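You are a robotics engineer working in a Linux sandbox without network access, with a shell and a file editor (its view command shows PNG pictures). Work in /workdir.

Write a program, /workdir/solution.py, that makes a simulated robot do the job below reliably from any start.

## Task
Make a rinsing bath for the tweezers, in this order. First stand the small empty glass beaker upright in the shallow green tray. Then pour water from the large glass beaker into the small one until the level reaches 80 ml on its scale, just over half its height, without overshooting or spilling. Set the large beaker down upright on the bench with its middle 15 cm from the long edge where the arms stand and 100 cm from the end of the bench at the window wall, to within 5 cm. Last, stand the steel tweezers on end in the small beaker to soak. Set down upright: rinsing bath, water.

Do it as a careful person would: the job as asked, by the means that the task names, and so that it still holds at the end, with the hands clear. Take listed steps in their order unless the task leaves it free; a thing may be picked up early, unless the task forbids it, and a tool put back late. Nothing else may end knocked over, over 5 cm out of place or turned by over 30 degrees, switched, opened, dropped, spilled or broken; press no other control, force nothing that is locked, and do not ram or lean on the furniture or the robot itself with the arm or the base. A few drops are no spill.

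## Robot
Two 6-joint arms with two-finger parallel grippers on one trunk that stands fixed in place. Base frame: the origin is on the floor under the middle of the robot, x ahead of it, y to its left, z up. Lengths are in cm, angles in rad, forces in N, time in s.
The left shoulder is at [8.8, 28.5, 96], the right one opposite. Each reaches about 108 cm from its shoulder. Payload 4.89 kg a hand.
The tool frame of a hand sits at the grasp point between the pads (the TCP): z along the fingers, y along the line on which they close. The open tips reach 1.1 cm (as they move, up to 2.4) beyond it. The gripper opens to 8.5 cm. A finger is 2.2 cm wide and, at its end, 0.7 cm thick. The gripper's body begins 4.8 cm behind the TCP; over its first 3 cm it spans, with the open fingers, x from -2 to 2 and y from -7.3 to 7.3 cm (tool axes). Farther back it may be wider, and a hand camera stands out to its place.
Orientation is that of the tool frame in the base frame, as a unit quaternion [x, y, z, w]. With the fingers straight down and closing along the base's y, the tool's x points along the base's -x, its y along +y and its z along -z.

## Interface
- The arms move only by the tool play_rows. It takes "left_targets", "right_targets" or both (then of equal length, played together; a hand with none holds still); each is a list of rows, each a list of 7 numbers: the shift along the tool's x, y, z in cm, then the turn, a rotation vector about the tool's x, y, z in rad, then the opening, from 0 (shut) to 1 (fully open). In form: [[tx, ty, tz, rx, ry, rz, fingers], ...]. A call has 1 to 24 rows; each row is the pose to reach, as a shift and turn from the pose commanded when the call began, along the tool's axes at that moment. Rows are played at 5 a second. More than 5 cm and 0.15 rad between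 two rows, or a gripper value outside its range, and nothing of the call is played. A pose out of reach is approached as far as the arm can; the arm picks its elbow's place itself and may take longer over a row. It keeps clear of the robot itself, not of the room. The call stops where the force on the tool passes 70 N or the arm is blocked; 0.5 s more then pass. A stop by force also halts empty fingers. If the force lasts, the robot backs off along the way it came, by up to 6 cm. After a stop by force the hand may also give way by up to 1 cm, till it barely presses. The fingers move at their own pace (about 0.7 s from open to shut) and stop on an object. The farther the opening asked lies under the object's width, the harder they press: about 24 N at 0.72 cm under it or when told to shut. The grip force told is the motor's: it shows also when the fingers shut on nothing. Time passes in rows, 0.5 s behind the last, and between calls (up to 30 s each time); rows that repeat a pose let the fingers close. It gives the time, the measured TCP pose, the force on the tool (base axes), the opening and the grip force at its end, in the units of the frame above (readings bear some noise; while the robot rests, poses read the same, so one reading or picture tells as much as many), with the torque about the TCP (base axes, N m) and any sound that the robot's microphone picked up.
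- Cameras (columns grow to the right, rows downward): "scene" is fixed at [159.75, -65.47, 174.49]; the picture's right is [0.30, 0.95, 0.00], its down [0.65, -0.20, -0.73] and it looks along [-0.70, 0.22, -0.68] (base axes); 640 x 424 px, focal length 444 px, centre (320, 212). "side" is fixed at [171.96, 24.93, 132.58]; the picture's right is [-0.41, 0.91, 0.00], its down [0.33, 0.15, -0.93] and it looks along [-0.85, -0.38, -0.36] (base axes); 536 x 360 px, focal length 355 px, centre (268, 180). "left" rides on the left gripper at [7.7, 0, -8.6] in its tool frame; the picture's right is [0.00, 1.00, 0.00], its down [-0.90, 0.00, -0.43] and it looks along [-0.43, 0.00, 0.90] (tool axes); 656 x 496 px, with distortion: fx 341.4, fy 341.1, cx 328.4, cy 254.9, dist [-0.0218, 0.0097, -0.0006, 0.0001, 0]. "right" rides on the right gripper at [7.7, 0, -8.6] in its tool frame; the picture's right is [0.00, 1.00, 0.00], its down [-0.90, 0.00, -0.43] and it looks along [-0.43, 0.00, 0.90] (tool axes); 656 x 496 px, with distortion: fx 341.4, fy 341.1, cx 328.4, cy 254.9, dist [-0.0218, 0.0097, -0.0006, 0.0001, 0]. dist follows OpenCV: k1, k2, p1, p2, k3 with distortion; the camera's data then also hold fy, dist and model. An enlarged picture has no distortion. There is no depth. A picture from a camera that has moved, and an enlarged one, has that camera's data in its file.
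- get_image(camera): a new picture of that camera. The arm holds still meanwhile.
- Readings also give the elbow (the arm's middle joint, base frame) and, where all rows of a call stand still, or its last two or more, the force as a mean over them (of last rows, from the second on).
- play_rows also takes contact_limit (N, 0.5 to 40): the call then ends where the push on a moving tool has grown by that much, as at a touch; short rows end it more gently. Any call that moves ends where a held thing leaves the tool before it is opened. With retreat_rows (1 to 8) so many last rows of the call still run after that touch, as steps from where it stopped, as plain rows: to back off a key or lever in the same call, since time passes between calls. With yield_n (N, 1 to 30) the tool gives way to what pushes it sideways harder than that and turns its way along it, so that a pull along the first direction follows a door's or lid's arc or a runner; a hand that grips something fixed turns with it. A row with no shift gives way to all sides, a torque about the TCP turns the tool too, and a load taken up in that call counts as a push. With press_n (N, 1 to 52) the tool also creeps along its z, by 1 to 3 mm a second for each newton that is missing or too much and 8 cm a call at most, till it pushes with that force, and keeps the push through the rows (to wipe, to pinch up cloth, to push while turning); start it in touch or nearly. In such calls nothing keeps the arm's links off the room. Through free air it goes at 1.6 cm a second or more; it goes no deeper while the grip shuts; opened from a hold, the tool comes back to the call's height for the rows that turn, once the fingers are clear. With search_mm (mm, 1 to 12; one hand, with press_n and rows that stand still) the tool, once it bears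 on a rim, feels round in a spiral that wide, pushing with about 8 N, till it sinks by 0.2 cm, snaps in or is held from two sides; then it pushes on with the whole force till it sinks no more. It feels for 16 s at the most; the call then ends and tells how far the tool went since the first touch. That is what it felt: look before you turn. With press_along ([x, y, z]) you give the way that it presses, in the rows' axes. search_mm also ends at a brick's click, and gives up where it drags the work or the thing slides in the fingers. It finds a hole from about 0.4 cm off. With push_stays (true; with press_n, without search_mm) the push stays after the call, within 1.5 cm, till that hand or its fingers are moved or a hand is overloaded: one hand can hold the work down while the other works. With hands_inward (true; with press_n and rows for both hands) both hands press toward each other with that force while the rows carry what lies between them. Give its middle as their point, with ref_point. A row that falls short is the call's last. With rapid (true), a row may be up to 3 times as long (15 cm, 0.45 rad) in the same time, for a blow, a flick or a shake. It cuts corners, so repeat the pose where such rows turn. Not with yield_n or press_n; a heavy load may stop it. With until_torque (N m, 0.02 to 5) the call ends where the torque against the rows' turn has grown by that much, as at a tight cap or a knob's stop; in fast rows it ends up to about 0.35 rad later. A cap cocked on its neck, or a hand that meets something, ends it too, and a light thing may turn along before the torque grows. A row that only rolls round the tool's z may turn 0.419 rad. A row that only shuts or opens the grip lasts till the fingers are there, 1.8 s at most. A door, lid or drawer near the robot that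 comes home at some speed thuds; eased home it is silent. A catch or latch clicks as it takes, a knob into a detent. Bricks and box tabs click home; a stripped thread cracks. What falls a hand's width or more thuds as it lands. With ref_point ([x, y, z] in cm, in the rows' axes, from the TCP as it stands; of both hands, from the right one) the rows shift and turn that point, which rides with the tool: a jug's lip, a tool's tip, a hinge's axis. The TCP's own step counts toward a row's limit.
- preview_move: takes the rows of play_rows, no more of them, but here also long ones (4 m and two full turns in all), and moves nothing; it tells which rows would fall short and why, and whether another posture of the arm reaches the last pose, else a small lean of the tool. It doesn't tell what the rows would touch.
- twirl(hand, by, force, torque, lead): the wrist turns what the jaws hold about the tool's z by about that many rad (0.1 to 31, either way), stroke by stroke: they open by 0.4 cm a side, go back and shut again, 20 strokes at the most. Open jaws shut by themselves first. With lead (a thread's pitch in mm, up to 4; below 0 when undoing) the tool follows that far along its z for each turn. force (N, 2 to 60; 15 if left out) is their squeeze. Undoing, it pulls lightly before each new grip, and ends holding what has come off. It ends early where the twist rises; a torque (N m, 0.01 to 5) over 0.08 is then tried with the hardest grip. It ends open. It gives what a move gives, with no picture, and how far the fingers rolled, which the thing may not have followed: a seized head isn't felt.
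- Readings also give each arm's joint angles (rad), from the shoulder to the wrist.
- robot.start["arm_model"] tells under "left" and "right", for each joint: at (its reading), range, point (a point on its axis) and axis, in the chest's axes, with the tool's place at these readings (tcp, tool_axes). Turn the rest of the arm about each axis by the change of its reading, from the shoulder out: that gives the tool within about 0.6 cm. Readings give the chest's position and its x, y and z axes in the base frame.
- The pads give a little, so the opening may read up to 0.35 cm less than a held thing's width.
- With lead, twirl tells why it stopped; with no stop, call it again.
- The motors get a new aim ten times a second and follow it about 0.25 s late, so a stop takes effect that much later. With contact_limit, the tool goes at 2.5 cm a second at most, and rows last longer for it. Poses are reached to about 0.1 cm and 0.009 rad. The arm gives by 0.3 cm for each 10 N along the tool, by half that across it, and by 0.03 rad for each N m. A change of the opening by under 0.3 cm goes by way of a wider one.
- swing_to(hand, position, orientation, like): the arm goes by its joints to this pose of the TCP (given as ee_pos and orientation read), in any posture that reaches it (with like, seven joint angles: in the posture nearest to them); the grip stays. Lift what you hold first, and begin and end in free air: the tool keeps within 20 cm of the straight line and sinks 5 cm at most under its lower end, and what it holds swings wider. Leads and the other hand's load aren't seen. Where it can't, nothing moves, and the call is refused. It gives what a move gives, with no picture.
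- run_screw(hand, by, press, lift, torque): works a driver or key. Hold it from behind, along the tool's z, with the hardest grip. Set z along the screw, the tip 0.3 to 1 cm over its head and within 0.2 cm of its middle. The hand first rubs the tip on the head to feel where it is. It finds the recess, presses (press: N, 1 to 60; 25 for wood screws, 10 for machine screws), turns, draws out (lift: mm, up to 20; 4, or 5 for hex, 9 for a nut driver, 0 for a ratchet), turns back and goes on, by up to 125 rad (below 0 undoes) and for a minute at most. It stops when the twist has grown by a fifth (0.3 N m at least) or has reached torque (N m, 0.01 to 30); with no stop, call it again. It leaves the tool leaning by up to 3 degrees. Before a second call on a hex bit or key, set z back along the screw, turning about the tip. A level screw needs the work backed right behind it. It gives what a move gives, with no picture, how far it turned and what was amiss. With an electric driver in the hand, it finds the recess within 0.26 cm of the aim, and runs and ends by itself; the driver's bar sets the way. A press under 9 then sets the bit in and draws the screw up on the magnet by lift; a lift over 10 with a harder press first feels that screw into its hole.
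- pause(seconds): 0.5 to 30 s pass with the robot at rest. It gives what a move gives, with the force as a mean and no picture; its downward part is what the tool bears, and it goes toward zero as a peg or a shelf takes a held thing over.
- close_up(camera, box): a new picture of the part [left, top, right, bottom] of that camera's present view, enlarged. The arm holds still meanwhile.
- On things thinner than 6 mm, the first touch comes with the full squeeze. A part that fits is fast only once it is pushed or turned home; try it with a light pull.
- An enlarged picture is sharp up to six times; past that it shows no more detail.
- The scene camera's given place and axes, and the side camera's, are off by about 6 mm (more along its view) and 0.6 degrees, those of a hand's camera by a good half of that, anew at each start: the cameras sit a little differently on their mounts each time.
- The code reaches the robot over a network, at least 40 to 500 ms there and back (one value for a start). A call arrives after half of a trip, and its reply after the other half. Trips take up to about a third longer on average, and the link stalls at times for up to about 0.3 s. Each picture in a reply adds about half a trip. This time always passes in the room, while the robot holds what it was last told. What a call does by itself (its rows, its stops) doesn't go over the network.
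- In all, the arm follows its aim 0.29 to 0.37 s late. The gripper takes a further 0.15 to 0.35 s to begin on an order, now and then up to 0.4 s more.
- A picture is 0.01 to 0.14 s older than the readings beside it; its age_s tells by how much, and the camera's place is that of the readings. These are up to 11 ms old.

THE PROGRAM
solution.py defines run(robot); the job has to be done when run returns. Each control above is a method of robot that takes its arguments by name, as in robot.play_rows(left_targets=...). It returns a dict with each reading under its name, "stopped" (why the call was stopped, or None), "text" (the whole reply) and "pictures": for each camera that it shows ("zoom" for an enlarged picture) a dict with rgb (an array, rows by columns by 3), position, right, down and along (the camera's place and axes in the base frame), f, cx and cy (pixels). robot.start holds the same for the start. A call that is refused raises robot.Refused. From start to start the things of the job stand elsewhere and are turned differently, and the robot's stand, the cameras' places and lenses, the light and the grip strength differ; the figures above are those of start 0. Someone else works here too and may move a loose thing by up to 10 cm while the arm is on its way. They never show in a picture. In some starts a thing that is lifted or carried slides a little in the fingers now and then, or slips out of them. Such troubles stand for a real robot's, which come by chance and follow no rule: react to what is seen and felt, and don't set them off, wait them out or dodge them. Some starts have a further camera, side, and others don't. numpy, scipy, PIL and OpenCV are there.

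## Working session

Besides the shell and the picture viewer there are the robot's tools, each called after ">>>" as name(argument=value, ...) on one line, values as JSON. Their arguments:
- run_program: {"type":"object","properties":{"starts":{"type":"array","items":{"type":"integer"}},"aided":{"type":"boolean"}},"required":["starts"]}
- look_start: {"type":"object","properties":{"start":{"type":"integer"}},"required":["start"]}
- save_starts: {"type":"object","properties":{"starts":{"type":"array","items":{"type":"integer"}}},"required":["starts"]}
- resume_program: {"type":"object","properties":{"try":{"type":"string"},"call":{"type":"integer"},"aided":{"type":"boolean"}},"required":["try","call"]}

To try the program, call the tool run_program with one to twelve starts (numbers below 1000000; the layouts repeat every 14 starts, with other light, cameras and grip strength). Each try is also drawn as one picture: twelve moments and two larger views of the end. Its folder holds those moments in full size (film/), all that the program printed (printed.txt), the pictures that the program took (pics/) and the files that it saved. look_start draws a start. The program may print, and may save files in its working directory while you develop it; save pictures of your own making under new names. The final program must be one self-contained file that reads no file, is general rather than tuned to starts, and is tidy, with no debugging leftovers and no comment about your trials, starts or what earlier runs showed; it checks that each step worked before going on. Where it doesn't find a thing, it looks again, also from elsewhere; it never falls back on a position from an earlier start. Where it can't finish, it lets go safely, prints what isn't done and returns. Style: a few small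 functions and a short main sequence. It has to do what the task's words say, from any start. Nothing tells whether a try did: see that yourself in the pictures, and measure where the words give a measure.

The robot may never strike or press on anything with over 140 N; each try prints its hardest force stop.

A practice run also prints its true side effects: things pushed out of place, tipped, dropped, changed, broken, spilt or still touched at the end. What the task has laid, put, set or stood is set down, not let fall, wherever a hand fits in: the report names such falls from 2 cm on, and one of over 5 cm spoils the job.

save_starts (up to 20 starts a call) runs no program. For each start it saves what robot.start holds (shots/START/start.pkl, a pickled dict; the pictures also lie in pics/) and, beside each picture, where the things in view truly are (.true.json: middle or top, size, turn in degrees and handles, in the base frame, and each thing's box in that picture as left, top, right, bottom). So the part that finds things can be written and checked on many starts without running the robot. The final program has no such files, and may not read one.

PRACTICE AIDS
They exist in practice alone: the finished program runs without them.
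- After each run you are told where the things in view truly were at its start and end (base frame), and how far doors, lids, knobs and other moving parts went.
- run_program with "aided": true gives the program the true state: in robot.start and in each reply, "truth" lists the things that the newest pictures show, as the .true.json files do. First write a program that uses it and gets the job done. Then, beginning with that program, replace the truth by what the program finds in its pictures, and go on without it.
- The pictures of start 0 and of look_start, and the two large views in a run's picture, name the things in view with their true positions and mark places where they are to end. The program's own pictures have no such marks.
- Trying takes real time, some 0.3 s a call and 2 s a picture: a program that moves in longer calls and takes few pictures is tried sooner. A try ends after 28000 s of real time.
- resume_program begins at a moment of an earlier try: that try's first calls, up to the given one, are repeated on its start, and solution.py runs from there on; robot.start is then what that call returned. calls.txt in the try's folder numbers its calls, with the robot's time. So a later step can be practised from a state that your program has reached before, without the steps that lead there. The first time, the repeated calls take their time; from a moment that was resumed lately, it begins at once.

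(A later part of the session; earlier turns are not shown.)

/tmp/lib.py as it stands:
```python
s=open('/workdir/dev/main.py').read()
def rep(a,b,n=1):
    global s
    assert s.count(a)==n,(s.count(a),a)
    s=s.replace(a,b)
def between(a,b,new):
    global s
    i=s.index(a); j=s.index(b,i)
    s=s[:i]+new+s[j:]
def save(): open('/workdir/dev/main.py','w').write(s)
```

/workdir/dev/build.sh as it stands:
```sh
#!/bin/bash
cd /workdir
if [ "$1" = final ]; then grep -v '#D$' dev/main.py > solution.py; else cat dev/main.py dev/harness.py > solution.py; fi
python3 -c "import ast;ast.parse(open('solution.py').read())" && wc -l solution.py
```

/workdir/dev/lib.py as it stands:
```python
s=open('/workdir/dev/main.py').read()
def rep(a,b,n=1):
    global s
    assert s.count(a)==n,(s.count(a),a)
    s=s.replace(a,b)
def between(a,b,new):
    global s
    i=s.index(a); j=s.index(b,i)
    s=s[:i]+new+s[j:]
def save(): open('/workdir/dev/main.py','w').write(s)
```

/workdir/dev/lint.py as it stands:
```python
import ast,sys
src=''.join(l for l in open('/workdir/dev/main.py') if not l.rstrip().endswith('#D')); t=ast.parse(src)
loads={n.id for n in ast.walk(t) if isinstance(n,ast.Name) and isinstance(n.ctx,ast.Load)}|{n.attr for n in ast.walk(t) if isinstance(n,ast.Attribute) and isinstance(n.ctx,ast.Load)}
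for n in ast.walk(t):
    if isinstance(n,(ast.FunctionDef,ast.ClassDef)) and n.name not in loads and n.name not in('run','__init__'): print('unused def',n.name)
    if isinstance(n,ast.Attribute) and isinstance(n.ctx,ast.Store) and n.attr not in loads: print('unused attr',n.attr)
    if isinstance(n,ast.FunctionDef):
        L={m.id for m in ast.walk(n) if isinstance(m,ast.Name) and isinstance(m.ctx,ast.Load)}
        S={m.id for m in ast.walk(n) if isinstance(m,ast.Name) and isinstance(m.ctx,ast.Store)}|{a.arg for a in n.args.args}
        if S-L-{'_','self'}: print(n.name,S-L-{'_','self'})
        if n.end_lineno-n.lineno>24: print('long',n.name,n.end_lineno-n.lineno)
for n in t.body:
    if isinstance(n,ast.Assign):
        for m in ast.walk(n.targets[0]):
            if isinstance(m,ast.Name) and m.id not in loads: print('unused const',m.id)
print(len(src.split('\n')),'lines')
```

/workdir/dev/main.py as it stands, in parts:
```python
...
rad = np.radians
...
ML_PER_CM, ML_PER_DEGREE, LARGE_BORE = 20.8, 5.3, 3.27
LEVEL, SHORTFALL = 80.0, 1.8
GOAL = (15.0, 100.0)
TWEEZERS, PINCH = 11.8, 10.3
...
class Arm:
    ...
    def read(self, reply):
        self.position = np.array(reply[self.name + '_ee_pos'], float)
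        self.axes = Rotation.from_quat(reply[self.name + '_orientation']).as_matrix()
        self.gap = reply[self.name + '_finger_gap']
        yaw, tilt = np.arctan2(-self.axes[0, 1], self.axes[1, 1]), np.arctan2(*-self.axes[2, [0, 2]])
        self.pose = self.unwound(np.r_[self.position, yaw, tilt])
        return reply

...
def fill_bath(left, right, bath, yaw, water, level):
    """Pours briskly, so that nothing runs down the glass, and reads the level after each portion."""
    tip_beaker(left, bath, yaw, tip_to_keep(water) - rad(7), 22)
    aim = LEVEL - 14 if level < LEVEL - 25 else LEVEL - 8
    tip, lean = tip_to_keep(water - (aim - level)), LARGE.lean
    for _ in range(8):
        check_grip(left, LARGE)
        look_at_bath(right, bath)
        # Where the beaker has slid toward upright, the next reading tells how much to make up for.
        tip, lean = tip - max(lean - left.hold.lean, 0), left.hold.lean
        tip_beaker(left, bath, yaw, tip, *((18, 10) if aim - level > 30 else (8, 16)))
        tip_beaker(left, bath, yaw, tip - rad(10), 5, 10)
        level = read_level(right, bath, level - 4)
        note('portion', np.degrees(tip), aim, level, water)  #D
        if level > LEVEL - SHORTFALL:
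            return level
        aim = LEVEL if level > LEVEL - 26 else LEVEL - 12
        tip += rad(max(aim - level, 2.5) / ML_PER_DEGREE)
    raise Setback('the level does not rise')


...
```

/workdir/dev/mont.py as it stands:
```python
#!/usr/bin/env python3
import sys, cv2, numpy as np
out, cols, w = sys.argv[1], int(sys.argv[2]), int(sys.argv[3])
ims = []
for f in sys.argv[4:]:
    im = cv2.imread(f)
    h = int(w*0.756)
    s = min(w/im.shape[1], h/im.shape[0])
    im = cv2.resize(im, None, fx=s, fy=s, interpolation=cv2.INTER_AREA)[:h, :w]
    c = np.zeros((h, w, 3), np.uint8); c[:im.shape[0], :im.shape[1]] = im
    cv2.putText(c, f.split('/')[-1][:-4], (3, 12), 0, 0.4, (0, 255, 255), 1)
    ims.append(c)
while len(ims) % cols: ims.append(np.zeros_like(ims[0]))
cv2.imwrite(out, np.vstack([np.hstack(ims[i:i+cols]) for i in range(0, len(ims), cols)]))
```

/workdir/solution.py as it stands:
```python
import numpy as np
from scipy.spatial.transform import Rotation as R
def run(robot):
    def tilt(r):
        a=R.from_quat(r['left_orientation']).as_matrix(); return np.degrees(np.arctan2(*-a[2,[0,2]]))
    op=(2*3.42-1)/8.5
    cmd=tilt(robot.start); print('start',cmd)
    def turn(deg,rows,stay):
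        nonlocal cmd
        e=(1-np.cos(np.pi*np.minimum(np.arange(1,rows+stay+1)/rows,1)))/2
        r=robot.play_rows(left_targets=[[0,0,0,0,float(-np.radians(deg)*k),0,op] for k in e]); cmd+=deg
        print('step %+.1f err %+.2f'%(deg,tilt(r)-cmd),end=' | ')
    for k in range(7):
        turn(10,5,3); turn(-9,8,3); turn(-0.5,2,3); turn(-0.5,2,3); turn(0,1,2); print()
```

```bash
cd /workdir; cat > /tmp/ed.py <<'EOF'
exec(open('/workdir/dev/lib.py').read())
rep("LEVEL, SHORTFALL = 80.0, 1.8\n","LEVEL, SHORTFALL = 80.0, 2.2\n")
rep('''else (8, 16)))
''','''else (8, 16)))
        tip = lean - left.pose[4]
''')
rep("        aim = LEVEL if level > LEVEL - 26 else LEVEL - 12\n        tip += rad(max(aim - level, 2.5) / ML_PER_DEGREE)",
    "        aim = LEVEL - 1.3 if level > LEVEL - 26 else LEVEL - 12\n        tip += rad(max(aim - level, 1.5) / ML_PER_DEGREE)")
save()
EOF
python3 /tmp/ed.py; dev/build.sh final; python3 dev/lint.py; grep -n "note(" solution.py; sed -n '/^def fill_bath/,/^def pinch_place/p' solution.py; cp solution.py dev/final_022.py
```

```text
991 solution.py
long calibrate 26
stand_small_beaker {'right'}
992 lines
def fill_bath(left, right, bath, yaw, water, level):
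    """Pours briskly, so that nothing runs down the glass, and reads the level after each portion."""
    tip_beaker(left, bath, yaw, tip_to_keep(water) - rad(7), 22)
    aim = LEVEL - 14 if level < LEVEL - 25 else LEVEL - 8
    tip, lean = tip_to_keep(water - (aim - level)), LARGE.lean
    for _ in range(8):
        check_grip(left, LARGE)
        look_at_bath(right, bath)
        # Where the beaker has slid toward upright, the next reading tells how much to make up for.
        tip, lean = tip - max(lean - left.hold.lean, 0), left.hold.lean
        tip_beaker(left, bath, yaw, tip, *((18, 10) if aim - level > 30 else (8, 16)))
        tip = lean - left.pose[4]
        tip_beaker(left, bath, yaw, tip - rad(10), 5, 10)
        level = read_level(right, bath, level - 4)
        if level > LEVEL - SHORTFALL:
            return level
        aim = LEVEL - 1.3 if level > LEVEL - 26 else LEVEL - 12
        tip += rad(max(aim - level, 1.5) / ML_PER_DEGREE)
    raise Setback('the level does not rise')


def pinch_place(middle, angle, yaw):
```

>>> run_program(starts=[134,135,136,137,138,139,140,141,142,143])

```text
start 134: the program ran to its end; ended at 330 s after 186 calls; force stops 0; side effects: none; picture: runs/022_start134/film.png
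truly, at the start (base frame, cm): small rinsing beaker middle [39.7, 25.3, 78.5], turned 29.0 degrees; good cell tray top [41.6, -1.4, 75.2], turned -57.0 degrees; water beaker middle [54.8, 17.8, 79.7], turned 74.0 degrees; bench back strip top [46.0, -60.0, 75.0], turned 90.0 degrees; steel tweezers middle [39.7, -43.6, 75.4], turned -61.0 degrees; blue sponge bowl middle [60.2, 32.0, 78.4], turned 90.0 degrees; sponge middle [47.0, 37.0, 76.6]; sliding cell contact middle [71.2, 20.3, 78.5], slid to 0.0 (shut 0.0, open 1.5); iron plug middle [75.5, -24.5, 79.6], turned 90.0 degrees; lithium cell middle [73.0, 28.2, 76.3], turned 180.0 degrees; lithium cell middle [73.0, 30.8, 76.3], turned 180.0 degrees; lithium cell middle [73.0, 33.4, 76.3], turned 180.0 degrees; load test key middle [75.2, 19.0, 77.8], slid to -0.0 (shut 0.0, open 0.3); lithium cell middle [73.0, 36.0, 76.3], turned -180.0 degrees; cell tester middle [73.2, 15.7, 77.1], turned 90.0 degrees; good cell tray middle [41.6, -1.4, 76.3], turned -57.0 degrees
truly, at the end (base frame, cm): small rinsing beaker middle [41.3, -1.3, 78.9], turned 30.0 degrees; good cell tray top [41.6, -1.4, 75.2], turned -57.0 degrees; water beaker middle [48.0, -24.7, 79.7], turned -88.0 degrees; bench back strip top [46.0, -60.0, 75.0], turned 90.0 degrees; steel tweezers middle [41.9, -0.4, 80.8], turned 45.0 degrees; sponge middle [47.0, 37.0, 76.6]; mint pen cup middle [64.5, -50.5, 79.6], turned 90.0 degrees; blue sponge bowl middle [60.2, 32.0, 78.4], turned 90.0 degrees; bench rag middle [45.7, 56.3, 75.3], its own corners [[52.6, 48.8, 75.3], [53.0, 62.8, 75.3], [39.1, 63.5, 75.5], [38.7, 49.6, 75.3]], 100% lying open; glue gun middle [70.7, -66.7, 76.3], turned 82.0 degrees; glue gun trigger middle [70.6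, -66.2, 76.3], turned to -0.0 degrees (shut 0.0, open 20.0); lithium cell middle [73.0, 43.8, 76.3], turned -180.0 degrees; lithium cell middle [73.0, 41.2, 76.3], turned 180.0 degrees; lithium cell middle [73.0, 38.6, 76.3], turned -180.0 degrees; lithium cell middle [73.0, 36.0, 76.3], turned -180.0 degrees; untested cell tray middle [73.0, 36.0, 76.1], turned 90.0 degrees
truly, parts that move: sliding cell contact slides from 0 (shut) to 15 (open) mm: 0 at the start, 0 to 0 on the way, 0 at the end; load test key slides from 0 (shut) to 3 (open) mm: -0 at the start, -0 to -0 on the way, -0 at the end; power strip switch turns from -12 (shut) to 12 (open) degrees: 12 at the start, 12 to 12 on the way, 12 at the end; tweezers leg turns from 0 (shut) to 5 (open) degrees: -0 at the start, -0 to 3.1 on the way, -0 at the end; glue gun trigger turns from 0 (shut) to 20 (open) degrees: -0 at the start, -0 to -0 on the way, -0 at the end
The level stands at 79 ml.
The rinsing bath is made.

start 135: the program ran to its end; ended at 310 s after 208 calls; force stops 0; side effects: none; picture: runs/022_start135/film.png
truly, at the start (base frame, cm): small rinsing beaker middle [49.1, 18.7, 78.5], turned 147.0 degrees; good cell tray top [32.8, -7.0, 75.2], turned 122.0 degrees; water beaker middle [44.4, 9.0, 79.7], turned 179.0 degrees; bench back strip top [41.0, -55.0, 75.0], turned 90.0 degrees; steel tweezers middle [34.6, -25.6, 75.4], turned -83.0 degrees; iron plug middle [70.5, -19.5, 79.6], turned 90.0 degrees; aluminium heat sink middle [59.5, -34.5, 76.4], turned 102.0 degrees; sliding cell contact middle [66.2, 25.3, 78.5], slid to 0.0 (shut 0.0, open 1.5); blue sponge bowl middle [55.2, 37.0, 78.4], turned 90.0 degrees; brown scrap bowl middle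 [74.0, -31.5, 76.4], turned 90.0 degrees; lithium cell middle [68.0, 33.2, 76.3], turned 180.0 degrees; lithium cell middle [68.0, 35.8, 76.3], turned 180.0 degrees; load test key middle [70.2, 24.0, 77.8], slid to -0.0 (shut 0.0, open 0.3); lithium cell middle [68.0, 38.4, 76.3], turned 180.0 degrees; lithium cell middle [68.0, 41.0, 76.3], turned -180.0 degrees; mint pen cup middle [59.5, -45.5, 79.6], turned 90.0 degrees
truly, at the end (base frame, cm): small rinsing beaker middle [32.8, -7.0, 78.9], turned 143.0 degrees; good cell tray top [32.8, -7.0, 75.2], turned 122.0 degrees; water beaker middle [43.0, -20.0, 79.7], turned -91.0 degrees; bench back strip top [41.0, -55.0, 75.0], turned 90.0 degrees; steel tweezers middle [33.2, -6.2, 80.8], turned 40.0 degrees; blue sponge bowl middle [55.2, 37.0, 78.4], turned 90.0 degrees; sponge middle [42.0, 42.0, 76.6]; glue gun middle [65.7, -61.7, 76.3], turned 82.0 degrees; mint pen cup middle [59.5, -45.5, 79.6], turned 90.0 degrees; glue gun trigger middle [65.6, -61.2, 76.3], turned to -0.0 degrees (shut 0.0, open 20.0); lithium cell middle [68.0, 46.2, 76.3], turned 180.0 degrees; lithium cell middle [68.0, 43.6, 76.3], turned -180.0 degrees; lithium cell middle [68.0, 48.8, 76.3], turned -180.0 degrees; lithium cell middle [68.0, 41.0, 76.3], turned -180.0 degrees; lithium cell middle [68.0, 38.4, 76.3], turned 180.0 degrees; untested cell tray middle [68.0, 41.0, 76.1], turned 90.0 degrees
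truly, parts that move: sliding cell contact slides from 0 (shut) to 15 (open) mm: 0 at the start, 0 to 0 on the way, 0 at the end; load test key slides from 0 (shut) to 3 (open) mm: -0 at the start, -0 to -0 on the way, -0 at the end; power strip switch turns from -12 (shut) to 12 (open) degrees: 12 at the start, 12 to 12 on the way, 12 at the end; tweezers leg turns from 0 (shut) to 5 (open) degrees: -0 at the start, -0 to 3 on the way, -0 at the end; glue gun trigger turns from 0 (shut) to 20 (open) degrees: -0 at the start, -0 to -0 on the way, -0 at the end
Trying to stand the small beaker in the tray: the small beaker is not where it was seen.
The level stands at 79 ml.
The rinsing bath is made.

start 136: the program ran to its end; ended at 471 s after 331 calls; force stops 0; side effects: tweezers was dropped, not set down; picture: runs/022_start136/film.png
truly, at the start (base frame, cm): small rinsing beaker middle [43.1, 23.5, 78.5], turned 45.0 degrees; good cell tray top [43.8, -4.7, 75.2], turned 34.0 degrees; water beaker middle [46.9, 10.8, 79.7], turned -148.0 degrees; bench back strip top [51.0, -60.0, 75.0], turned 90.0 degrees; steel tweezers middle [61.9, -35.3, 75.4], turned 101.0 degrees; blue sponge bowl middle [65.2, 32.0, 78.4], turned 90.0 degrees; good cell tray middle [43.8, -4.7, 76.3], turned 34.0 degrees; tweezers leg middle [62.2, -33.9, 75.4], turned to -0.0 degrees (shut 0.0, open 5.0); sponge middle [52.0, 37.0, 76.6]; lithium cell middle [78.0, 36.0, 76.3], turned -180.0 degrees; lithium cell middle [78.0, 38.6, 76.3], turned -180.0 degrees; lithium cell middle [78.0, 33.4, 76.3], turned 180.0 degrees; lithium cell middle [78.0, 41.2, 76.3], turned 180.0 degrees; lithium cell middle [78.0, 30.8, 76.3], turned 180.0 degrees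; lithium cell middle [78.0, 43.8, 76.3], turned -180.0 degrees; iron plug middle [80.5, -24.5, 79.6], turned 90.0 degrees
truly, at the end (base frame, cm): small rinsing beaker middle [43.2, -4.7, 78.9], turned 44.0 degrees; good cell tray top [43.8, -4.7, 75.2], turned 34.0 degrees; water beaker middle [53.0, -24.9, 79.7], turned -82.0 degrees; bench back strip top [51.0, -60.0, 75.0], turned 90.0 degrees; steel tweezers middle [44.7, -4.3, 80.9], turned 15.0 degrees; sponge middle [52.0, 37.0, 76.6]; bench rag middle [50.7, 56.3, 75.3], its own corners [[57.6, 48.8, 75.3], [58.0, 62.8, 75.3], [44.1, 63.5, 75.5], [43.7, 49.6, 75.3]], 100% lying open; blue sponge bowl middle [65.2, 32.0, 78.4], turned 90.0 degrees; mint pen cup middle [69.5, -50.5, 79.6], turned 90.0 degrees; glue gun middle [75.7, -66.7, 76.3], turned 82.0 degrees; glue gun trigger middle [75.6, -66.2, 76.3], turned to -0.0 degrees (shut 0.0, open 20.0); lithium cell middle [78.0, 43.8, 76.3], turned -180.0 degrees; lithium cell middle [78.0, 41.2, 76.3], turned 180.0 degrees; lithium cell middle [78.0, 38.6, 76.3], turned -180.0 degrees; lithium cell middle [78.0, 36.0, 76.3], turned -180.0 degrees; untested cell tray middle [78.0, 36.0, 76.1], turned 90.0 degrees
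truly, parts that move: tweezers leg turns from 0 (shut) to 5 (open) degrees: -0 at the start, -0 to 4.8 on the way, 0 at the end; power strip switch turns from -12 (shut) to 12 (open) degrees: 12 at the start, 12 to 12 on the way, 12 at the end; glue gun trigger turns from 0 (shut) to 20 (open) degrees: -0 at the start, -0 to -0 on the way, -0 at the end; sliding cell contact slides from 0 (shut) to 15 (open) mm: 0 at the start, 0 to 0 on the way, 0 at the end; load test key slides from 0 (shut) to 3 (open) mm: -0 at the start, -0 to -0 on the way, -0 at the end
Trying to pour water up to 80 ml: the load has slipped out of the left hand.
The level stands at 79 ml.
Trying to stand the tweezers in the bath: the load has slipped out of the right hand.
Trying to stand the tweezers in the bath: the fingers missed the tweezers.
Trying to stand the tweezers in the bath: the load has slipped out of the right hand.
The rinsing bath is made.

start 137: the program ran to its end; ended at 286 s after 190 calls; force stops 0; side effects: none; picture: runs/022_start137/film.png
truly, at the start (base frame, cm): small rinsing beaker middle [32.1, 19.6, 78.5], turned -1.0 degrees; good cell tray top [41.2, -6.5, 75.2], turned 54.0 degrees; water beaker middle [36.0, 10.3, 79.7], turned 131.0 degrees; bench back strip top [41.0, -60.0, 75.0], turned 90.0 degrees; steel tweezers middle [41.3, -54.9, 75.4], turned -72.0 degrees; sliding cell contact middle [66.2, 20.3, 78.5], slid to 0.0 (shut 0.0, open 1.5); load test key middle [70.2, 19.0, 77.8], slid to -0.0 (shut 0.0, open 0.3); cell tester middle [68.2, 15.7, 77.1], turned 90.0 degrees; blue sponge bowl middle [55.2, 32.0, 78.4], turned 90.0 degrees; mint pen cup middle [59.5, -50.5, 79.6], turned 90.0 degrees; aluminium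 heat sink middle [59.5, -39.5, 76.4], turned 102.0 degrees; lithium cell middle [68.0, 28.2, 76.3], turned 180.0 degrees; power strip switch middle [70.5, -5.0, 78.5], turned to 12.0 degrees (shut -12.0, open 12.0); iron plug middle [70.5, -24.5, 79.6], turned 90.0 degrees; lithium cell middle [68.0, 30.8, 76.3], turned 180.0 degrees; brown scrap bowl middle [74.0, -36.5, 76.4], turned 90.0 degrees
truly, at the end (base frame, cm): small rinsing beaker middle [40.9, -6.6, 78.9], turned -31.0 degrees; good cell tray top [41.2, -6.5, 75.2], turned 54.0 degrees; water beaker middle [43.1, -25.0, 79.7], turned -75.0 degrees; bench back strip top [41.0, -60.0, 75.0], turned 90.0 degrees; steel tweezers middle [41.5, -5.8, 80.8], turned 44.0 degrees; mint pen cup middle [59.5, -50.5, 79.6], turned 90.0 degrees; blue sponge bowl middle [55.2, 32.0, 78.4], turned 90.0 degrees; sponge middle [42.0, 37.0, 76.6]; glue gun middle [65.7, -66.7, 76.3], turned 82.0 degrees; glue gun trigger middle [65.6, -66.2, 76.3], turned to -0.0 degrees (shut 0.0, open 20.0); lithium cell middle [68.0, 38.6, 76.3], turned -180.0 degrees; bench rag middle [40.7, 56.3, 75.3], its own corners [[47.6, 48.8, 75.3], [48.0, 62.8, 75.3], [34.1, 63.5, 75.5], [33.7, 49.6, 75.3]], 100% lying open; lithium cell middle [68.0, 36.0, 76.3], turned -180.0 degrees; untested cell tray middle [68.0, 36.0, 76.1], turned 90.0 degrees; lithium cell middle [68.0, 33.4, 76.3], turned 180.0 degrees; lithium cell middle [68.0, 30.8, 76.3], turned 180.0 degrees
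truly, parts that move: sliding cell contact slides from 0 (shut) to 15 (open) mm: 0 at the start, 0 to 0 on the way, 0 at the end; load test key slides from 0 (shut) to 3 (open) mm: -0 at the start, -0 to -0 on the way, -0 at the end; power strip switch turns from -12 (shut) to 12 (open) degrees: 12 at the start, 12 to 12 on the way, 12 at the end; tweezers leg turns from 0 (shut) to 5 (open) degrees: -0 at the start, -0 to 2.2 on the way, -0 at the end; glue gun trigger turns from 0 (shut) to 20 (open) degrees: -0 at the start, -0 to -0 on the way, -0 at the end
The level stands at 80 ml.
The rinsing bath is made.

start 138: the program ran to its end; ended at 308 s after 188 calls; force stops 0; side effects: none; picture: runs/022_start138/film.png
truly, at the start (base frame, cm): small rinsing beaker middle [53.2, 23.6, 78.5], turned 5.0 degrees; good cell tray top [48.5, -4.3, 75.2], turned 43.0 degrees; water beaker middle [62.5, 13.4, 79.7], turned -51.0 degrees; bench back strip top [51.0, -60.0, 75.0], turned 90.0 degrees; steel tweezers middle [49.4, -41.6, 75.4], turned 27.0 degrees; sponge middle [52.0, 37.0, 76.6]; blue sponge bowl middle [65.2, 32.0, 78.4], turned 90.0 degrees; iron plug middle [80.5, -24.5, 79.6], turned 90.0 degrees; sliding cell contact middle [76.2, 20.3, 78.5], slid to 0.0 (shut 0.0, open 1.5); aluminium heat sink middle [69.5, -39.5, 76.4], turned 102.0 degrees; good cell tray middle [48.5, -4.3, 76.3], turned 43.0 degrees; tweezers leg middle [50.7, -41.5, 75.4], turned to -0.0 degrees (shut 0.0, open 5.0); lithium cell middle [78.0, 28.2, 76.3], turned 180.0 degrees; power strip switch middle [80.5, -5.0, 78.5], turned to 12.0 degrees (shut -12.0, open 12.0); lithium cell middle [78.0, 30.8, 76.3], turned 180.0 degrees; lithium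 cell middle [78.0, 33.4, 76.3], turned 180.0 degrees
truly, at the end (base frame, cm): small rinsing beaker middle [48.3, -4.5, 78.9], turned 9.0 degrees; good cell tray top [48.5, -4.3, 75.2], turned 43.0 degrees; water beaker middle [52.8, -24.6, 79.7], turned -95.0 degrees; bench back strip top [51.0, -60.0, 75.0], turned 90.0 degrees; steel tweezers middle [49.0, -3.7, 80.8], turned 48.0 degrees; sponge middle [52.0, 37.0, 76.6]; bench rag middle [50.7, 56.3, 75.3], its own corners [[57.6, 48.8, 75.3], [58.0, 62.8, 75.3], [44.1, 63.5, 75.5], [43.7, 49.6, 75.3]], 100% lying open; blue sponge bowl middle [65.2, 32.0, 78.4], turned 90.0 degrees; mint pen cup middle [69.5, -50.5, 79.6], turned 90.0 degrees; glue gun middle [75.7, -66.7, 76.3], turned 82.0 degrees; glue gun trigger middle [75.6, -66.2, 76.3], turned to -0.0 degrees (shut 0.0, open 20.0); lithium cell middle [78.0, 43.8, 76.3], turned -180.0 degrees; lithium cell middle [78.0, 41.2, 76.3], turned 180.0 degrees; lithium cell middle [78.0, 38.6, 76.3], turned -180.0 degrees; lithium cell middle [78.0, 36.0, 76.3], turned -180.0 degrees; aluminium heat sink middle [69.5, -39.5, 76.4], turned 102.0 degrees
truly, parts that move: sliding cell contact slides from 0 (shut) to 15 (open) mm: 0 at the start, 0 to 0 on the way, 0 at the end; tweezers leg turns from 0 (shut) to 5 (open) degrees: -0 at the start, -0 to 2.4 on the way, -0 at the end; power strip switch turns from -12 (shut) to 12 (open) degrees: 12 at the start, 12 to 12 on the way, 12 at the end; glue gun trigger turns from 0 (shut) to 20 (open) degrees: -0 at the start, -0 to -0 on the way, -0 at the end; load test key slides from 0 (shut) to 3 (open) mm: -0 at the start, -0 to -0 on the way, -0 at the end
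The level stands at 78 ml.
The rinsing bath is made.

start 139: the program ran to its end; ended at 314 s after 213 calls; force stops 0; side effects: none; picture: runs/022_start139/film.png
truly, at the start (base frame, cm): small rinsing beaker middle [43.1, 19.9, 78.5], turned -11.0 degrees; good cell tray top [42.7, -12.7, 75.2], turned -73.0 degrees; water beaker middle [43.0, 8.9, 79.7], turned 82.0 degrees; bench back strip top [46.0, -65.0, 75.0], turned 90.0 degrees; steel tweezers middle [43.8, -38.7, 75.4], turned 162.0 degrees; blue sponge bowl middle [60.2, 27.0, 78.4], turned 90.0 degrees; sliding cell contact middle [71.2, 15.3, 78.5], slid to 0.0 (shut 0.0, open 1.5); sponge middle [47.0, 32.0, 76.6]; load test key middle [75.2, 14.0, 77.8], slid to -0.0 (shut 0.0, open 0.3); lithium cell middle [73.0, 23.2, 76.3], turned 180.0 degrees; cell tester middle [73.2, 10.7, 77.1], turned 90.0 degrees; lithium cell middle [73.0, 25.8, 76.3], turned 180.0 degrees; lithium cell middle [73.0, 28.4, 76.3], turned 180.0 degrees; lithium cell middle [73.0, 31.0, 76.3], turned -180.0 degrees; good cell tray middle [42.7, -12.7, 76.3], turned -73.0 degrees; untested cell tray middle [73.0, 31.0, 76.1], turned 90.0 degrees
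truly, at the end (base frame, cm): small rinsing beaker middle [42.7, -12.6, 78.9], turned -41.0 degrees; good cell tray top [42.7, -12.7, 75.2], turned -73.0 degrees; water beaker middle [48.3, -29.6, 79.7], turned -113.0 degrees; bench back strip top [46.0, -65.0, 75.0], turned 90.0 degrees; steel tweezers middle [43.2, -11.7, 80.8], turned 48.0 degrees; mint pen cup middle [64.5, -55.5, 79.6], turned 90.0 degrees; bench rag middle [45.7, 51.3, 75.3], its own corners [[52.6, 43.8, 75.3], [53.0, 57.8, 75.3], [39.1, 58.5, 75.5], [38.7, 44.6, 75.3]], 100% lying open; sponge middle [47.0, 32.0, 76.6]; blue sponge bowl middle [60.2, 27.0, 78.4], turned 90.0 degrees; glue gun middle [70.7, -71.7, 76.3], turned 82.0 degrees; glue gun trigger middle [70.6, -71.2, 76.3], turned to -0.0 degrees (shut 0.0, open 20.0); aluminium heat sink middle [64.5, -44.5, 76.4], turned 102.0 degrees; lithium cell middle [73.0, 38.8, 76.3], turned -180.0 degrees; lithium cell middle [73.0, 36.2, 76.3], turned 180.0 degrees; lithium cell middle [73.0, 33.6, 76.3], turned -180.0 degrees; lithium cell middle [73.0, 31.0, 76.3], turned -180.0 degrees
truly, parts that move: sliding cell contact slides from 0 (shut) to 15 (open) mm: 0 at the start, 0 to 0 on the way, 0 at the end; load test key slides from 0 (shut) to 3 (open) mm: -0 at the start, -0 to -0 on the way, -0 at the end; power strip switch turns from -12 (shut) to 12 (open) degrees: 12 at the start, 12 to 12 on the way, 12 at the end; tweezers leg turns from 0 (shut) to 5 (open) degrees: -0 at the start, -0 to 4.8 on the way, -0 at the end; glue gun trigger turns from 0 (shut) to 20 (open) degrees: -0 at the start, -0 to -0 on the way, -0 at the end
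The level stands at 79 ml.
The rinsing bath is made.

start 140: the program ran to its end; ended at 319 s after 199 calls; force stops 0; side effects: none; picture: runs/022_start140/film.png
truly, at the start (base frame, cm): small rinsing beaker middle [72.1, 36.2, 78.5], turned -121.0 degrees; good cell tray top [75.4, 1.9, 75.2], turned -168.0 degrees; water beaker middle [87.8, 20.9, 79.7], turned -86.0 degrees; bench back strip top [76.0, -50.0, 75.0], turned 90.0 degrees; steel tweezers middle [65.0, -39.6, 75.4], turned 77.0 degrees; sponge middle [77.0, 47.0, 76.6]
truly, at the end (base frame, cm): small rinsing beaker middle [75.2, 2.1, 78.9], turned -121.0 degrees; good cell tray top [75.4, 1.9, 75.2], turned -169.0 degrees; water beaker middle [77.9, -14.9, 79.7], turned -153.0 degrees; bench back strip top [76.0, -50.0, 75.0], turned 90.0 degrees; steel tweezers middle [75.5, 3.0, 80.7], turned 45.0 degrees; sponge middle [77.0, 47.0, 76.6]
truly, parts that move: tweezers leg turns from 0 (shut) to 5 (open) degrees: -0 at the start, -0 to 4.1 on the way, -0 at the end; glue gun trigger turns from 0 (shut) to 20 (open) degrees: -0 at the start, -0 to -0 on the way, -0 at the end; sliding cell contact slides from 0 (shut) to 15 (open) mm: 0 at the start, 0 to 0 on the way, 0 at the end; load test key slides from 0 (shut) to 3 (open) mm: -0 at the start, -0 to -0 on the way, -0 at the end; power strip switch turns from -12 (shut) to 12 (open) degrees: 12 at the start, 12 to 12 on the way, 12 at the end
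The level stands at 79 ml.
The rinsing bath is made.

start 141: the program ran to its end; ended at 411 s after 282 calls; force stops 0; side effects: spilled 6 ml or g; something was spilt; picture: runs/022_start141/film.png
truly, at the start (base frame, cm): small rinsing beaker middle [54.3, 14.3, 78.5], turned -70.0 degrees; good cell tray top [53.1, -8.6, 75.2], turned -14.0 degrees; water beaker middle [39.0, 6.0, 79.7], turned 114.0 degrees; bench back strip top [41.0, -60.0, 75.0], turned 90.0 degrees; steel tweezers middle [52.1, -43.4, 75.4], turned 96.0 degrees; iron plug middle [70.5, -24.5, 79.6], turned 90.0 degrees; aluminium heat sink middle [59.5, -39.5, 76.4], turned 102.0 degrees; tweezers leg middle [52.4, -42.1, 75.4], turned to -0.0 degrees (shut 0.0, open 5.0); brown scrap bowl middle [74.0, -36.5, 76.4], turned 90.0 degrees; sliding cell contact middle [66.2, 20.3, 78.5], slid to 0.0 (shut 0.0, open 1.5); mint pen cup middle [59.5, -50.5, 79.6], turned 90.0 degrees; blue sponge bowl middle [55.2, 32.0, 78.4], turned 90.0 degrees; good cell tray middle [53.1, -8.6, 76.3], turned -14.0 degrees; load test key middle [70.2, 19.0, 77.8], slid to -0.0 (shut 0.0, open 0.3); cell tester middle [68.2, 15.7, 77.1], turned 90.0 degrees; power strip switch middle [70.5, -5.0, 78.5], turned to 12.0 degrees (shut -12.0, open 12.0)
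truly, at the end (base frame, cm): small rinsing beaker middle [53.2, -8.6, 78.9], turned -69.0 degrees; good cell tray top [53.1, -8.6, 75.2], turned -14.0 degrees; water beaker middle [43.1, -24.2, 79.7], turned -100.0 degrees; bench back strip top [41.0, -60.0, 75.0], turned 90.0 degrees; steel tweezers middle [54.5, -8.0, 80.9], turned 27.0 degrees; mint pen cup middle [59.5, -50.5, 79.6], turned 90.0 degrees; blue sponge bowl middle [55.2, 32.0, 78.4], turned 90.0 degrees; sponge middle [42.0, 37.0, 76.6]; glue gun middle [65.7, -66.7, 76.3], turned 82.0 degrees; glue gun trigger middle [65.6, -66.2, 76.3], turned to -0.0 degrees (shut 0.0, open 20.0); bench rag middle [40.7, 56.3, 75.3], its own corners [[47.6, 48.8, 75.3], [48.0, 62.8, 75.3], [34.1, 63.5, 75.5], [33.7, 49.6, 75.3]], 100% lying open; untested cell tray middle [68.0, 36.0, 76.1], turned 90.0 degrees; lithium cell middle [68.0, 30.8, 76.3], turned 180.0 degrees; lithium cell middle [68.0, 28.2, 76.3], turned 180.0 degrees; aluminium heat sink middle [59.5, -39.5, 76.4], turned 102.0 degrees; sliding cell contact middle [66.2, 20.3, 78.5], slid to 0.0 (shut 0.0, open 1.5)
truly, parts that move: tweezers leg turns from 0 (shut) to 5 (open) degrees: -0 at the start, -0 to 1.6 on the way, 0.2 at the end; sliding cell contact slides from 0 (shut) to 15 (open) mm: 0 at the start, 0 to 0 on the way, 0 at the end; load test key slides from 0 (shut) to 3 (open) mm: -0 at the start, -0 to -0 on the way, -0 at the end; power strip switch turns from -12 (shut) to 12 (open) degrees: 12 at the start, 12 to 12 on the way, 12 at the end; glue gun trigger turns from 0 (shut) to 20 (open) degrees: -0 at the start, -0 to -0 on the way, -0 at the end
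Trying to pour water up to 80 ml: the load has slipped out of the left hand.
The level stands at 78 ml.
Trying to stand the tweezers in the bath: the load has slipped out of the right hand.
The rinsing bath is made.

start 142: the program ran to its end; ended at 299 s after 187 calls; force stops 0; side effects: none; picture: runs/022_start142/film.png
truly, at the start (base frame, cm): small rinsing beaker middle [37.8, 19.7, 78.5], turned 115.0 degrees; good cell tray top [40.9, -12.2, 75.2], turned 87.0 degrees; water beaker middle [47.2, 7.6, 79.7], turned 166.0 degrees; bench back strip top [46.0, -60.0, 75.0], turned 90.0 degrees; steel tweezers middle [33.7, -33.1, 75.4], turned 94.0 degrees; blue sponge bowl middle [60.2, 32.0, 78.4], turned 90.0 degrees; sponge middle [47.0, 37.0, 76.6]; good cell tray middle [40.9, -12.2, 76.3], turned 87.0 degrees; iron plug middle [75.5, -24.5, 79.6], turned 90.0 degrees; sliding cell contact middle [71.2, 20.3, 78.5], slid to 0.0 (shut 0.0, open 1.5); power strip switch middle [75.5, -5.0, 78.5], turned to 12.0 degrees (shut -12.0, open 12.0); lithium cell middle [73.0, 28.2, 76.3], turned 180.0 degrees; aluminium heat sink middle [64.5, -39.5, 76.4], turned 102.0 degrees; lithium cell middle [73.0, 30.8, 76.3], turned 180.0 degrees; load test key middle [75.2, 19.0, 77.8], slid to -0.0 (shut 0.0, open 0.3); tweezers leg middle [34.1, -31.8, 75.4], turned to -0.0 degrees (shut 0.0, open 5.0)
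truly, at the end (base frame, cm): small rinsing beaker middle [40.8, -12.3, 78.9], turned 115.0 degrees; good cell tray top [40.9, -12.2, 75.2], turned 87.0 degrees; water beaker middle [48.0, -24.9, 79.7], turned -92.0 degrees; bench back strip top [46.0, -60.0, 75.0], turned 90.0 degrees; steel tweezers middle [41.0, -11.2, 80.8], turned 46.0 degrees; sponge middle [47.0, 37.0, 76.6]; blue sponge bowl middle [60.2, 32.0, 78.4], turned 90.0 degrees; mint pen cup middle [64.5, -50.5, 79.6], turned 90.0 degrees; bench rag middle [45.7, 56.3, 75.3], its own corners [[52.6, 48.8, 75.3], [53.0, 62.8, 75.3], [39.1, 63.5, 75.5], [38.7, 49.6, 75.3]], 100% lying open; glue gun middle [70.7, -66.7, 76.3], turned 82.0 degrees; glue gun trigger middle [70.6, -66.2, 76.3], turned to -0.0 degrees (shut 0.0, open 20.0); lithium cell middle [73.0, 43.8, 76.3], turned -180.0 degrees; lithium cell middle [73.0, 41.2, 76.3], turned 180.0 degrees; lithium cell middle [73.0, 38.6, 76.3], turned -180.0 degrees; lithium cell middle [73.0, 36.0, 76.3], turned -180.0 degrees; untested cell tray middle [73.0, 36.0, 76.1], turned 90.0 degrees
truly, parts that move: sliding cell contact slides from 0 (shut) to 15 (open) mm: 0 at the start, 0 to 0 on the way, 0 at the end; power strip switch turns from -12 (shut) to 12 (open) degrees: 12 at the start, 12 to 12 on the way, 12 at the end; load test key slides from 0 (shut) to 3 (open) mm: -0 at the start, -0 to -0 on the way, -0 at the end; tweezers leg turns from 0 (shut) to 5 (open) degrees: -0 at the start, -0 to 2.5 on the way, -0 at the end; glue gun trigger turns from 0 (shut) to 20 (open) degrees: -0 at the start, -0 to -0 on the way, -0 at the end
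The level stands at 80 ml.
The rinsing bath is made.

start 143: the program ran to its end; ended at 263 s after 185 calls; force stops 0; side effects: none; picture: runs/022_start143/film.png
truly, at the start (base frame, cm): small rinsing beaker middle [47.4, 20.9, 78.5], turned -84.0 degrees; good cell tray top [59.0, -10.9, 75.2], turned -27.0 degrees; water beaker middle [58.4, 16.9, 79.7], turned -162.0 degrees; bench back strip top [51.0, -60.0, 75.0], turned 90.0 degrees; steel tweezers middle [46.2, -53.4, 75.4], turned 25.0 degrees; blue sponge bowl middle [65.2, 32.0, 78.4], turned 90.0 degrees; sponge middle [52.0, 37.0, 76.6]; sliding cell contact middle [76.2, 20.3, 78.5], slid to 0.0 (shut 0.0, open 1.5); lithium cell middle [78.0, 28.2, 76.3], turned -180.0 degrees; lithium cell middle [78.0, 30.8, 76.3], turned -180.0 degrees; lithium cell middle [78.0, 33.4, 76.3], turned -180.0 degrees; lithium cell middle [78.0, 36.0, 76.3], turned -180.0 degrees; load test key middle [80.2, 19.0, 77.8], slid to -0.0 (shut 0.0, open 0.3); untested cell tray middle [78.0, 36.0, 76.1], turned 90.0 degrees; lithium cell middle [78.0, 38.6, 76.3], turned -180.0 degrees; lithium cell middle [78.0, 41.2, 76.3], turned -180.0 degrees
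truly, at the end (base frame, cm): small rinsing beaker middle [59.1, -11.0, 78.9], turned -83.0 degrees; good cell tray top [59.0, -10.9, 75.2], turned -27.0 degrees; water beaker middle [53.1, -24.7, 79.7], turned -101.0 degrees; bench back strip top [51.0, -60.0, 75.0], turned 90.0 degrees; steel tweezers middle [59.6, -10.4, 80.8], turned 41.0 degrees; sponge middle [52.0, 37.0, 76.6]; bench rag middle [50.6, 56.3, 75.3], its own corners [[57.6, 48.8, 75.3], [57.9, 62.8, 75.3], [44.1, 63.6, 75.5], [43.7, 49.6, 75.3]], 100% lying open; blue sponge bowl middle [65.2, 32.0, 78.4], turned 90.0 degrees; mint pen cup middle [69.5, -50.5, 79.6], turned 90.0 degrees; glue gun middle [75.8, -66.6, 76.3], turned 82.0 degrees; glue gun trigger middle [75.6, -66.2, 76.3], turned to -0.0 degrees (shut 0.0, open 20.0); lithium cell middle [78.0, 36.0, 76.3], turned -180.0 degrees; untested cell tray middle [78.0, 36.0, 76.1], turned 90.0 degrees; lithium cell middle [78.0, 33.4, 76.3], turned -180.0 degrees; aluminium heat sink middle [69.5, -39.5, 76.4], turned 102.0 degrees; lithium cell middle [78.0, 30.8, 76.3], turned -180.0 degrees
truly, parts that move: sliding cell contact slides from 0 (shut) to 15 (open) mm: 0 at the start, 0 to 0 on the way, 0 at the end; load test key slides from 0 (shut) to 3 (open) mm: -0 at the start, -0 to -0 on the way, -0 at the end; tweezers leg turns from 0 (shut) to 5 (open) degrees: -0 at the start, -0 to 2.8 on the way, -0 at the end; glue gun trigger turns from 0 (shut) to 20 (open) degrees: -0 at the start, -0 to -0 on the way, -0 at the end; power strip switch turns from -12 (shut) to 12 (open) degrees: 12 at the start, 12 to 12 on the way, 12 at the end
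The level stands at 80 ml.
The rinsing bath is made.
```

```bash
cd /workdir; ls runs/022_start136 runs/022_start136/film; ls runs/022_start136/pics | wc -l; ls runs/022_start136/pics | tail -50 | tr '\n' ' '; awk '$3!="preview_move" && $4!="preview_move"' runs/022_start136/calls.txt | tail -95 | awk '{printf "%s:%s:%s ", $1,$2,substr($4,1,4)}'; echo; echo; awk '$4!="preview_move"' runs/022_start141/calls.txt | awk '$1>85{printf "%s:%s:%s ", $1,$2,substr($4,1,4)}'
```

```text
runs/022_start136:
calls.txt
film
film.png
pics
printed.txt
solution.py

runs/022_start136/film:
00_0s.png
01_26s.png
02_53s.png
03_78s.png
04_103s.png
05_133s.png
06_158s.png
07_205s.png
08_257s.png
09_321s.png
10_399s.png
11_471s.png
146
214_right.json 214_right.png 218_right.json 218_right.png 223_zoom.json 223_zoom.png 225_zoom.json 225_zoom.png 242_left.json 242_left.png 246_zoom.json 246_zoom.png 252_right.json 252_right.png 256_right.json 256_right.png 261_zoom.json 261_zoom.png 263_zoom.json 263_zoom.png 280_left.json 280_left.png 285_zoom.json 285_zoom.png 292_right.json 292_right.png 296_right.json 296_right.png 301_zoom.json 301_zoom.png 303_zoom.json 303_zoom.png 322_left.json 322_left.png 326_zoom.json 326_zoom.png 333_right.json 333_right.png 337_right.json 337_right.png 341_zoom.json 341_zoom.png 343_zoom.json 343_zoom.png 356_zoom.json 356_zoom.png 359_zoom.json 359_zoom.png 365_zoom.json 365_zoom.png 177:241.8:play 178:242.0:clos 180:246.8:play 183:249.7:play 184:249.8:get_ 187:253.5:play 188:253.6:get_ 191:259.7:play 192:259.9:clos 193:265.6:play 194:265.7:clos 195:268.5:play 196:271.6:play 197:273.3:play 198:274.4:play 199:277.0:play 202:281.0:play 203:282.2:play 208:286.3:play 209:286.5:get_ 212:289.2:play 213:289.4:clos 215:293.6:play 218:296.4:play 219:296.5:get_ 222:300.2:play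 223:300.4:get_ 226:307.0:play 227:307.2:clos 228:312.7:play 229:312.9:clos 230:315.8:play 231:318.9:play 232:320.6:play 233:321.8:play 235:323.5:play 237:326.6:play 238:329.7:play 239:331.4:play 244:335.5:play 245:335.7:get_ 248:338.4:play 249:338.6:clos 251:342.6:play 252:344.3:play 255:346.9:play 256:347.1:get_ 259:350.8:play 260:350.9:get_ 263:357.6:play 264:357.8:clos 265:363.4:play 266:363.6:clos 267:366.3:play 268:369.7:play 269:371.4:play 270:372.6:play 271:375.7:play 273:378.0:play 274:381.7:play 277:385.9:play 278:387.6:play 283:391.7:play 284:391.9:get_ 287:394.6:play 288:394.7:clos 290:398.7:play 293:402.2:play 294:402.4:get_ 297:406.1:play 298:406.2:get_ 301:413.3:play 302:413.4:clos 303:419.2:play 304:419.4:clos 305:422.4:play 306:425.7:play 307:427.4:play 308:428.6:play 309:431.7:play 311:434.1:play 312:439.5:play 315:443.3:play 316:443.4:clos 317:445.5:play 318:445.6:clos 319:447.7:play 320:453.2:play 321:456.1:play 322:457.8:play 323:460.7:play 324:460.9:clos 326:464.9:play 328:469.0:play 329:470.7:play 

88:102.6:play 89:106.0:play 90:106.1:clos 91:109.3:play 92:111.1:play 93:111.2:get_ 94:113.1:play 95:116.4:play 96:116.5:get_ 98:123.3:play 100:126.6:play 101:128.4:play 107:132.6:play 108:132.7:get_ 111:135.3:play 112:135.4:clos 115:138.4:play 116:138.5:get_ 119:142.1:play 120:142.2:get_ 123:145.8:play 124:145.9:clos 127:150.2:play 128:153.5:play 129:153.6:clos 130:157.1:play 131:158.8:play 132:158.9:get_ 133:161.0:play 134:164.4:play 135:164.4:get_ 137:169.9:play 140:173.8:play 141:175.8:play 144:179.6:play 145:179.7:clos 146:179.9:get_ 147:186.0:play 148:186.1:get_ 149:187.2:clos 150:192.8:play 151:194.4:play 152:198.2:play 153:198.2:clos 154:200.0:paus 155:200.1:clos 156:200.3:get_ 157:201.3:clos 158:207.0:play 159:210.8:play 160:210.8:clos 161:212.6:paus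 162:212.7:clos 163:212.9:get_ 164:213.9:clos 165:219.5:play 166:223.3:play 167:223.4:clos 168:225.1:paus 169:225.2:clos 170:225.4:get_ 171:226.4:clos 172:232.1:play 173:235.9:play 174:236.0:clos 175:237.7:paus 176:237.8:clos 177:238.0:get_ 178:239.0:clos 179:244.6:play 180:248.4:play 181:248.5:clos 182:250.2:paus 183:250.3:clos 184:255.2:play 186:258.9:play 188:260.9:play 189:264.7:play 192:269.6:play 193:269.7:get_ 195:276.0:play 196:277.9:play 197:277.9:get_ 198:280.5:play 199:283.2:play 200:283.3:clos 202:288.1:play 205:290.8:play 206:290.9:get_ 209:294.5:play 210:294.6:get_ 213:301.0:play 214:301.0:clos 215:306.9:play 216:306.9:clos 217:309.7:play 218:312.7:play 219:314.4:play 220:316.2:play 221:319.3:play 223:321.6:play 224:323.7:play 227:327.4:play 228:329.2:play 229:330.4:play 234:334.5:play 235:334.6:get_ 238:337.2:play 239:337.2:clos 241:341.4:play 244:344.1:play 245:344.2:get_ 248:347.8:play 249:347.9:get_ 252:354.5:play 253:354.6:clos 254:360.4:play 255:360.5:clos 256:363.1:play 257:366.3:play 258:368.0:play 259:369.8:play 260:373.0:play 262:375.2:play 263:380.8:play 266:384.4:play 267:384.4:clos 268:386.5:play 269:386.6:clos 270:388.6:play 271:394.2:play 272:395.7:play 273:397.6:play 274:400.5:play 275:400.6:clos 277:404.4:play 279:408.4:play 280:410.4:play 
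```

View /workdir/runs/022_start141/film.png

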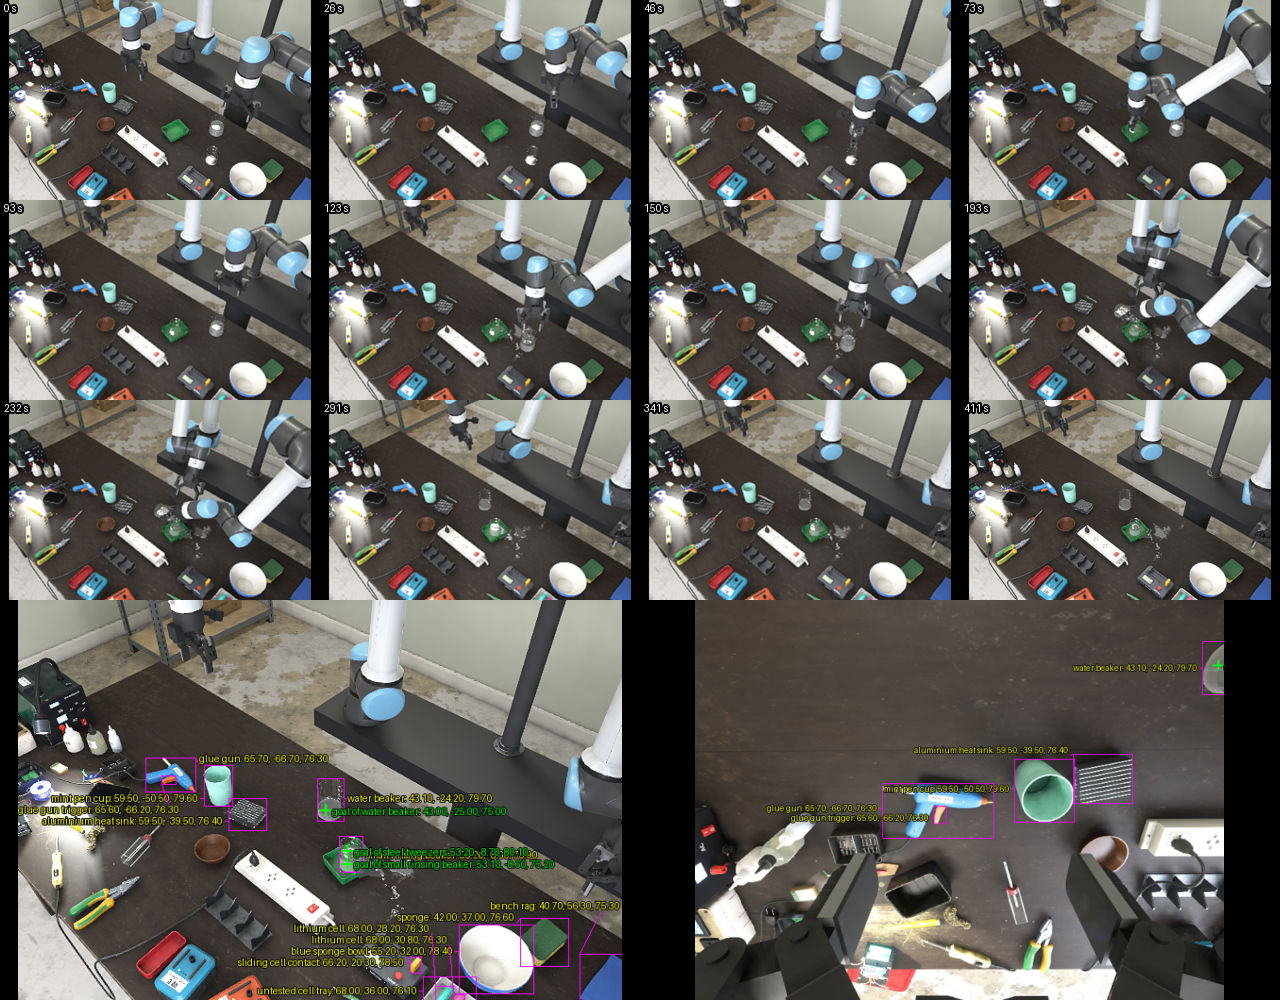

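```bash
cd /workdir; cat runs/022_start136/pics/359_zoom.json | head -c 600; echo; python3 dev/mont.py v/a.png 5 380 $(ls runs/022_start136/pics/{214_right,218_right,223_zoom,225_zoom,252_right,256_right,261_zoom,263_zoom,292_right,296_right,301_zoom,303_zoom,333_right,337_right,341_zoom,343_zoom,356_zoom,359_zoom,365_zoom}.png)
```

```text
{"position": [36.7, 21.14, 98.91], "right": [0.9665, 0.2568, -0.0012], "down": [0.1181, -0.4403, 0.89], "along": [0.228, -0.8604, -0.4559], "f": 653.7, "cx": 324.8, "cy": 249.3, "age_s": 0.019}
```

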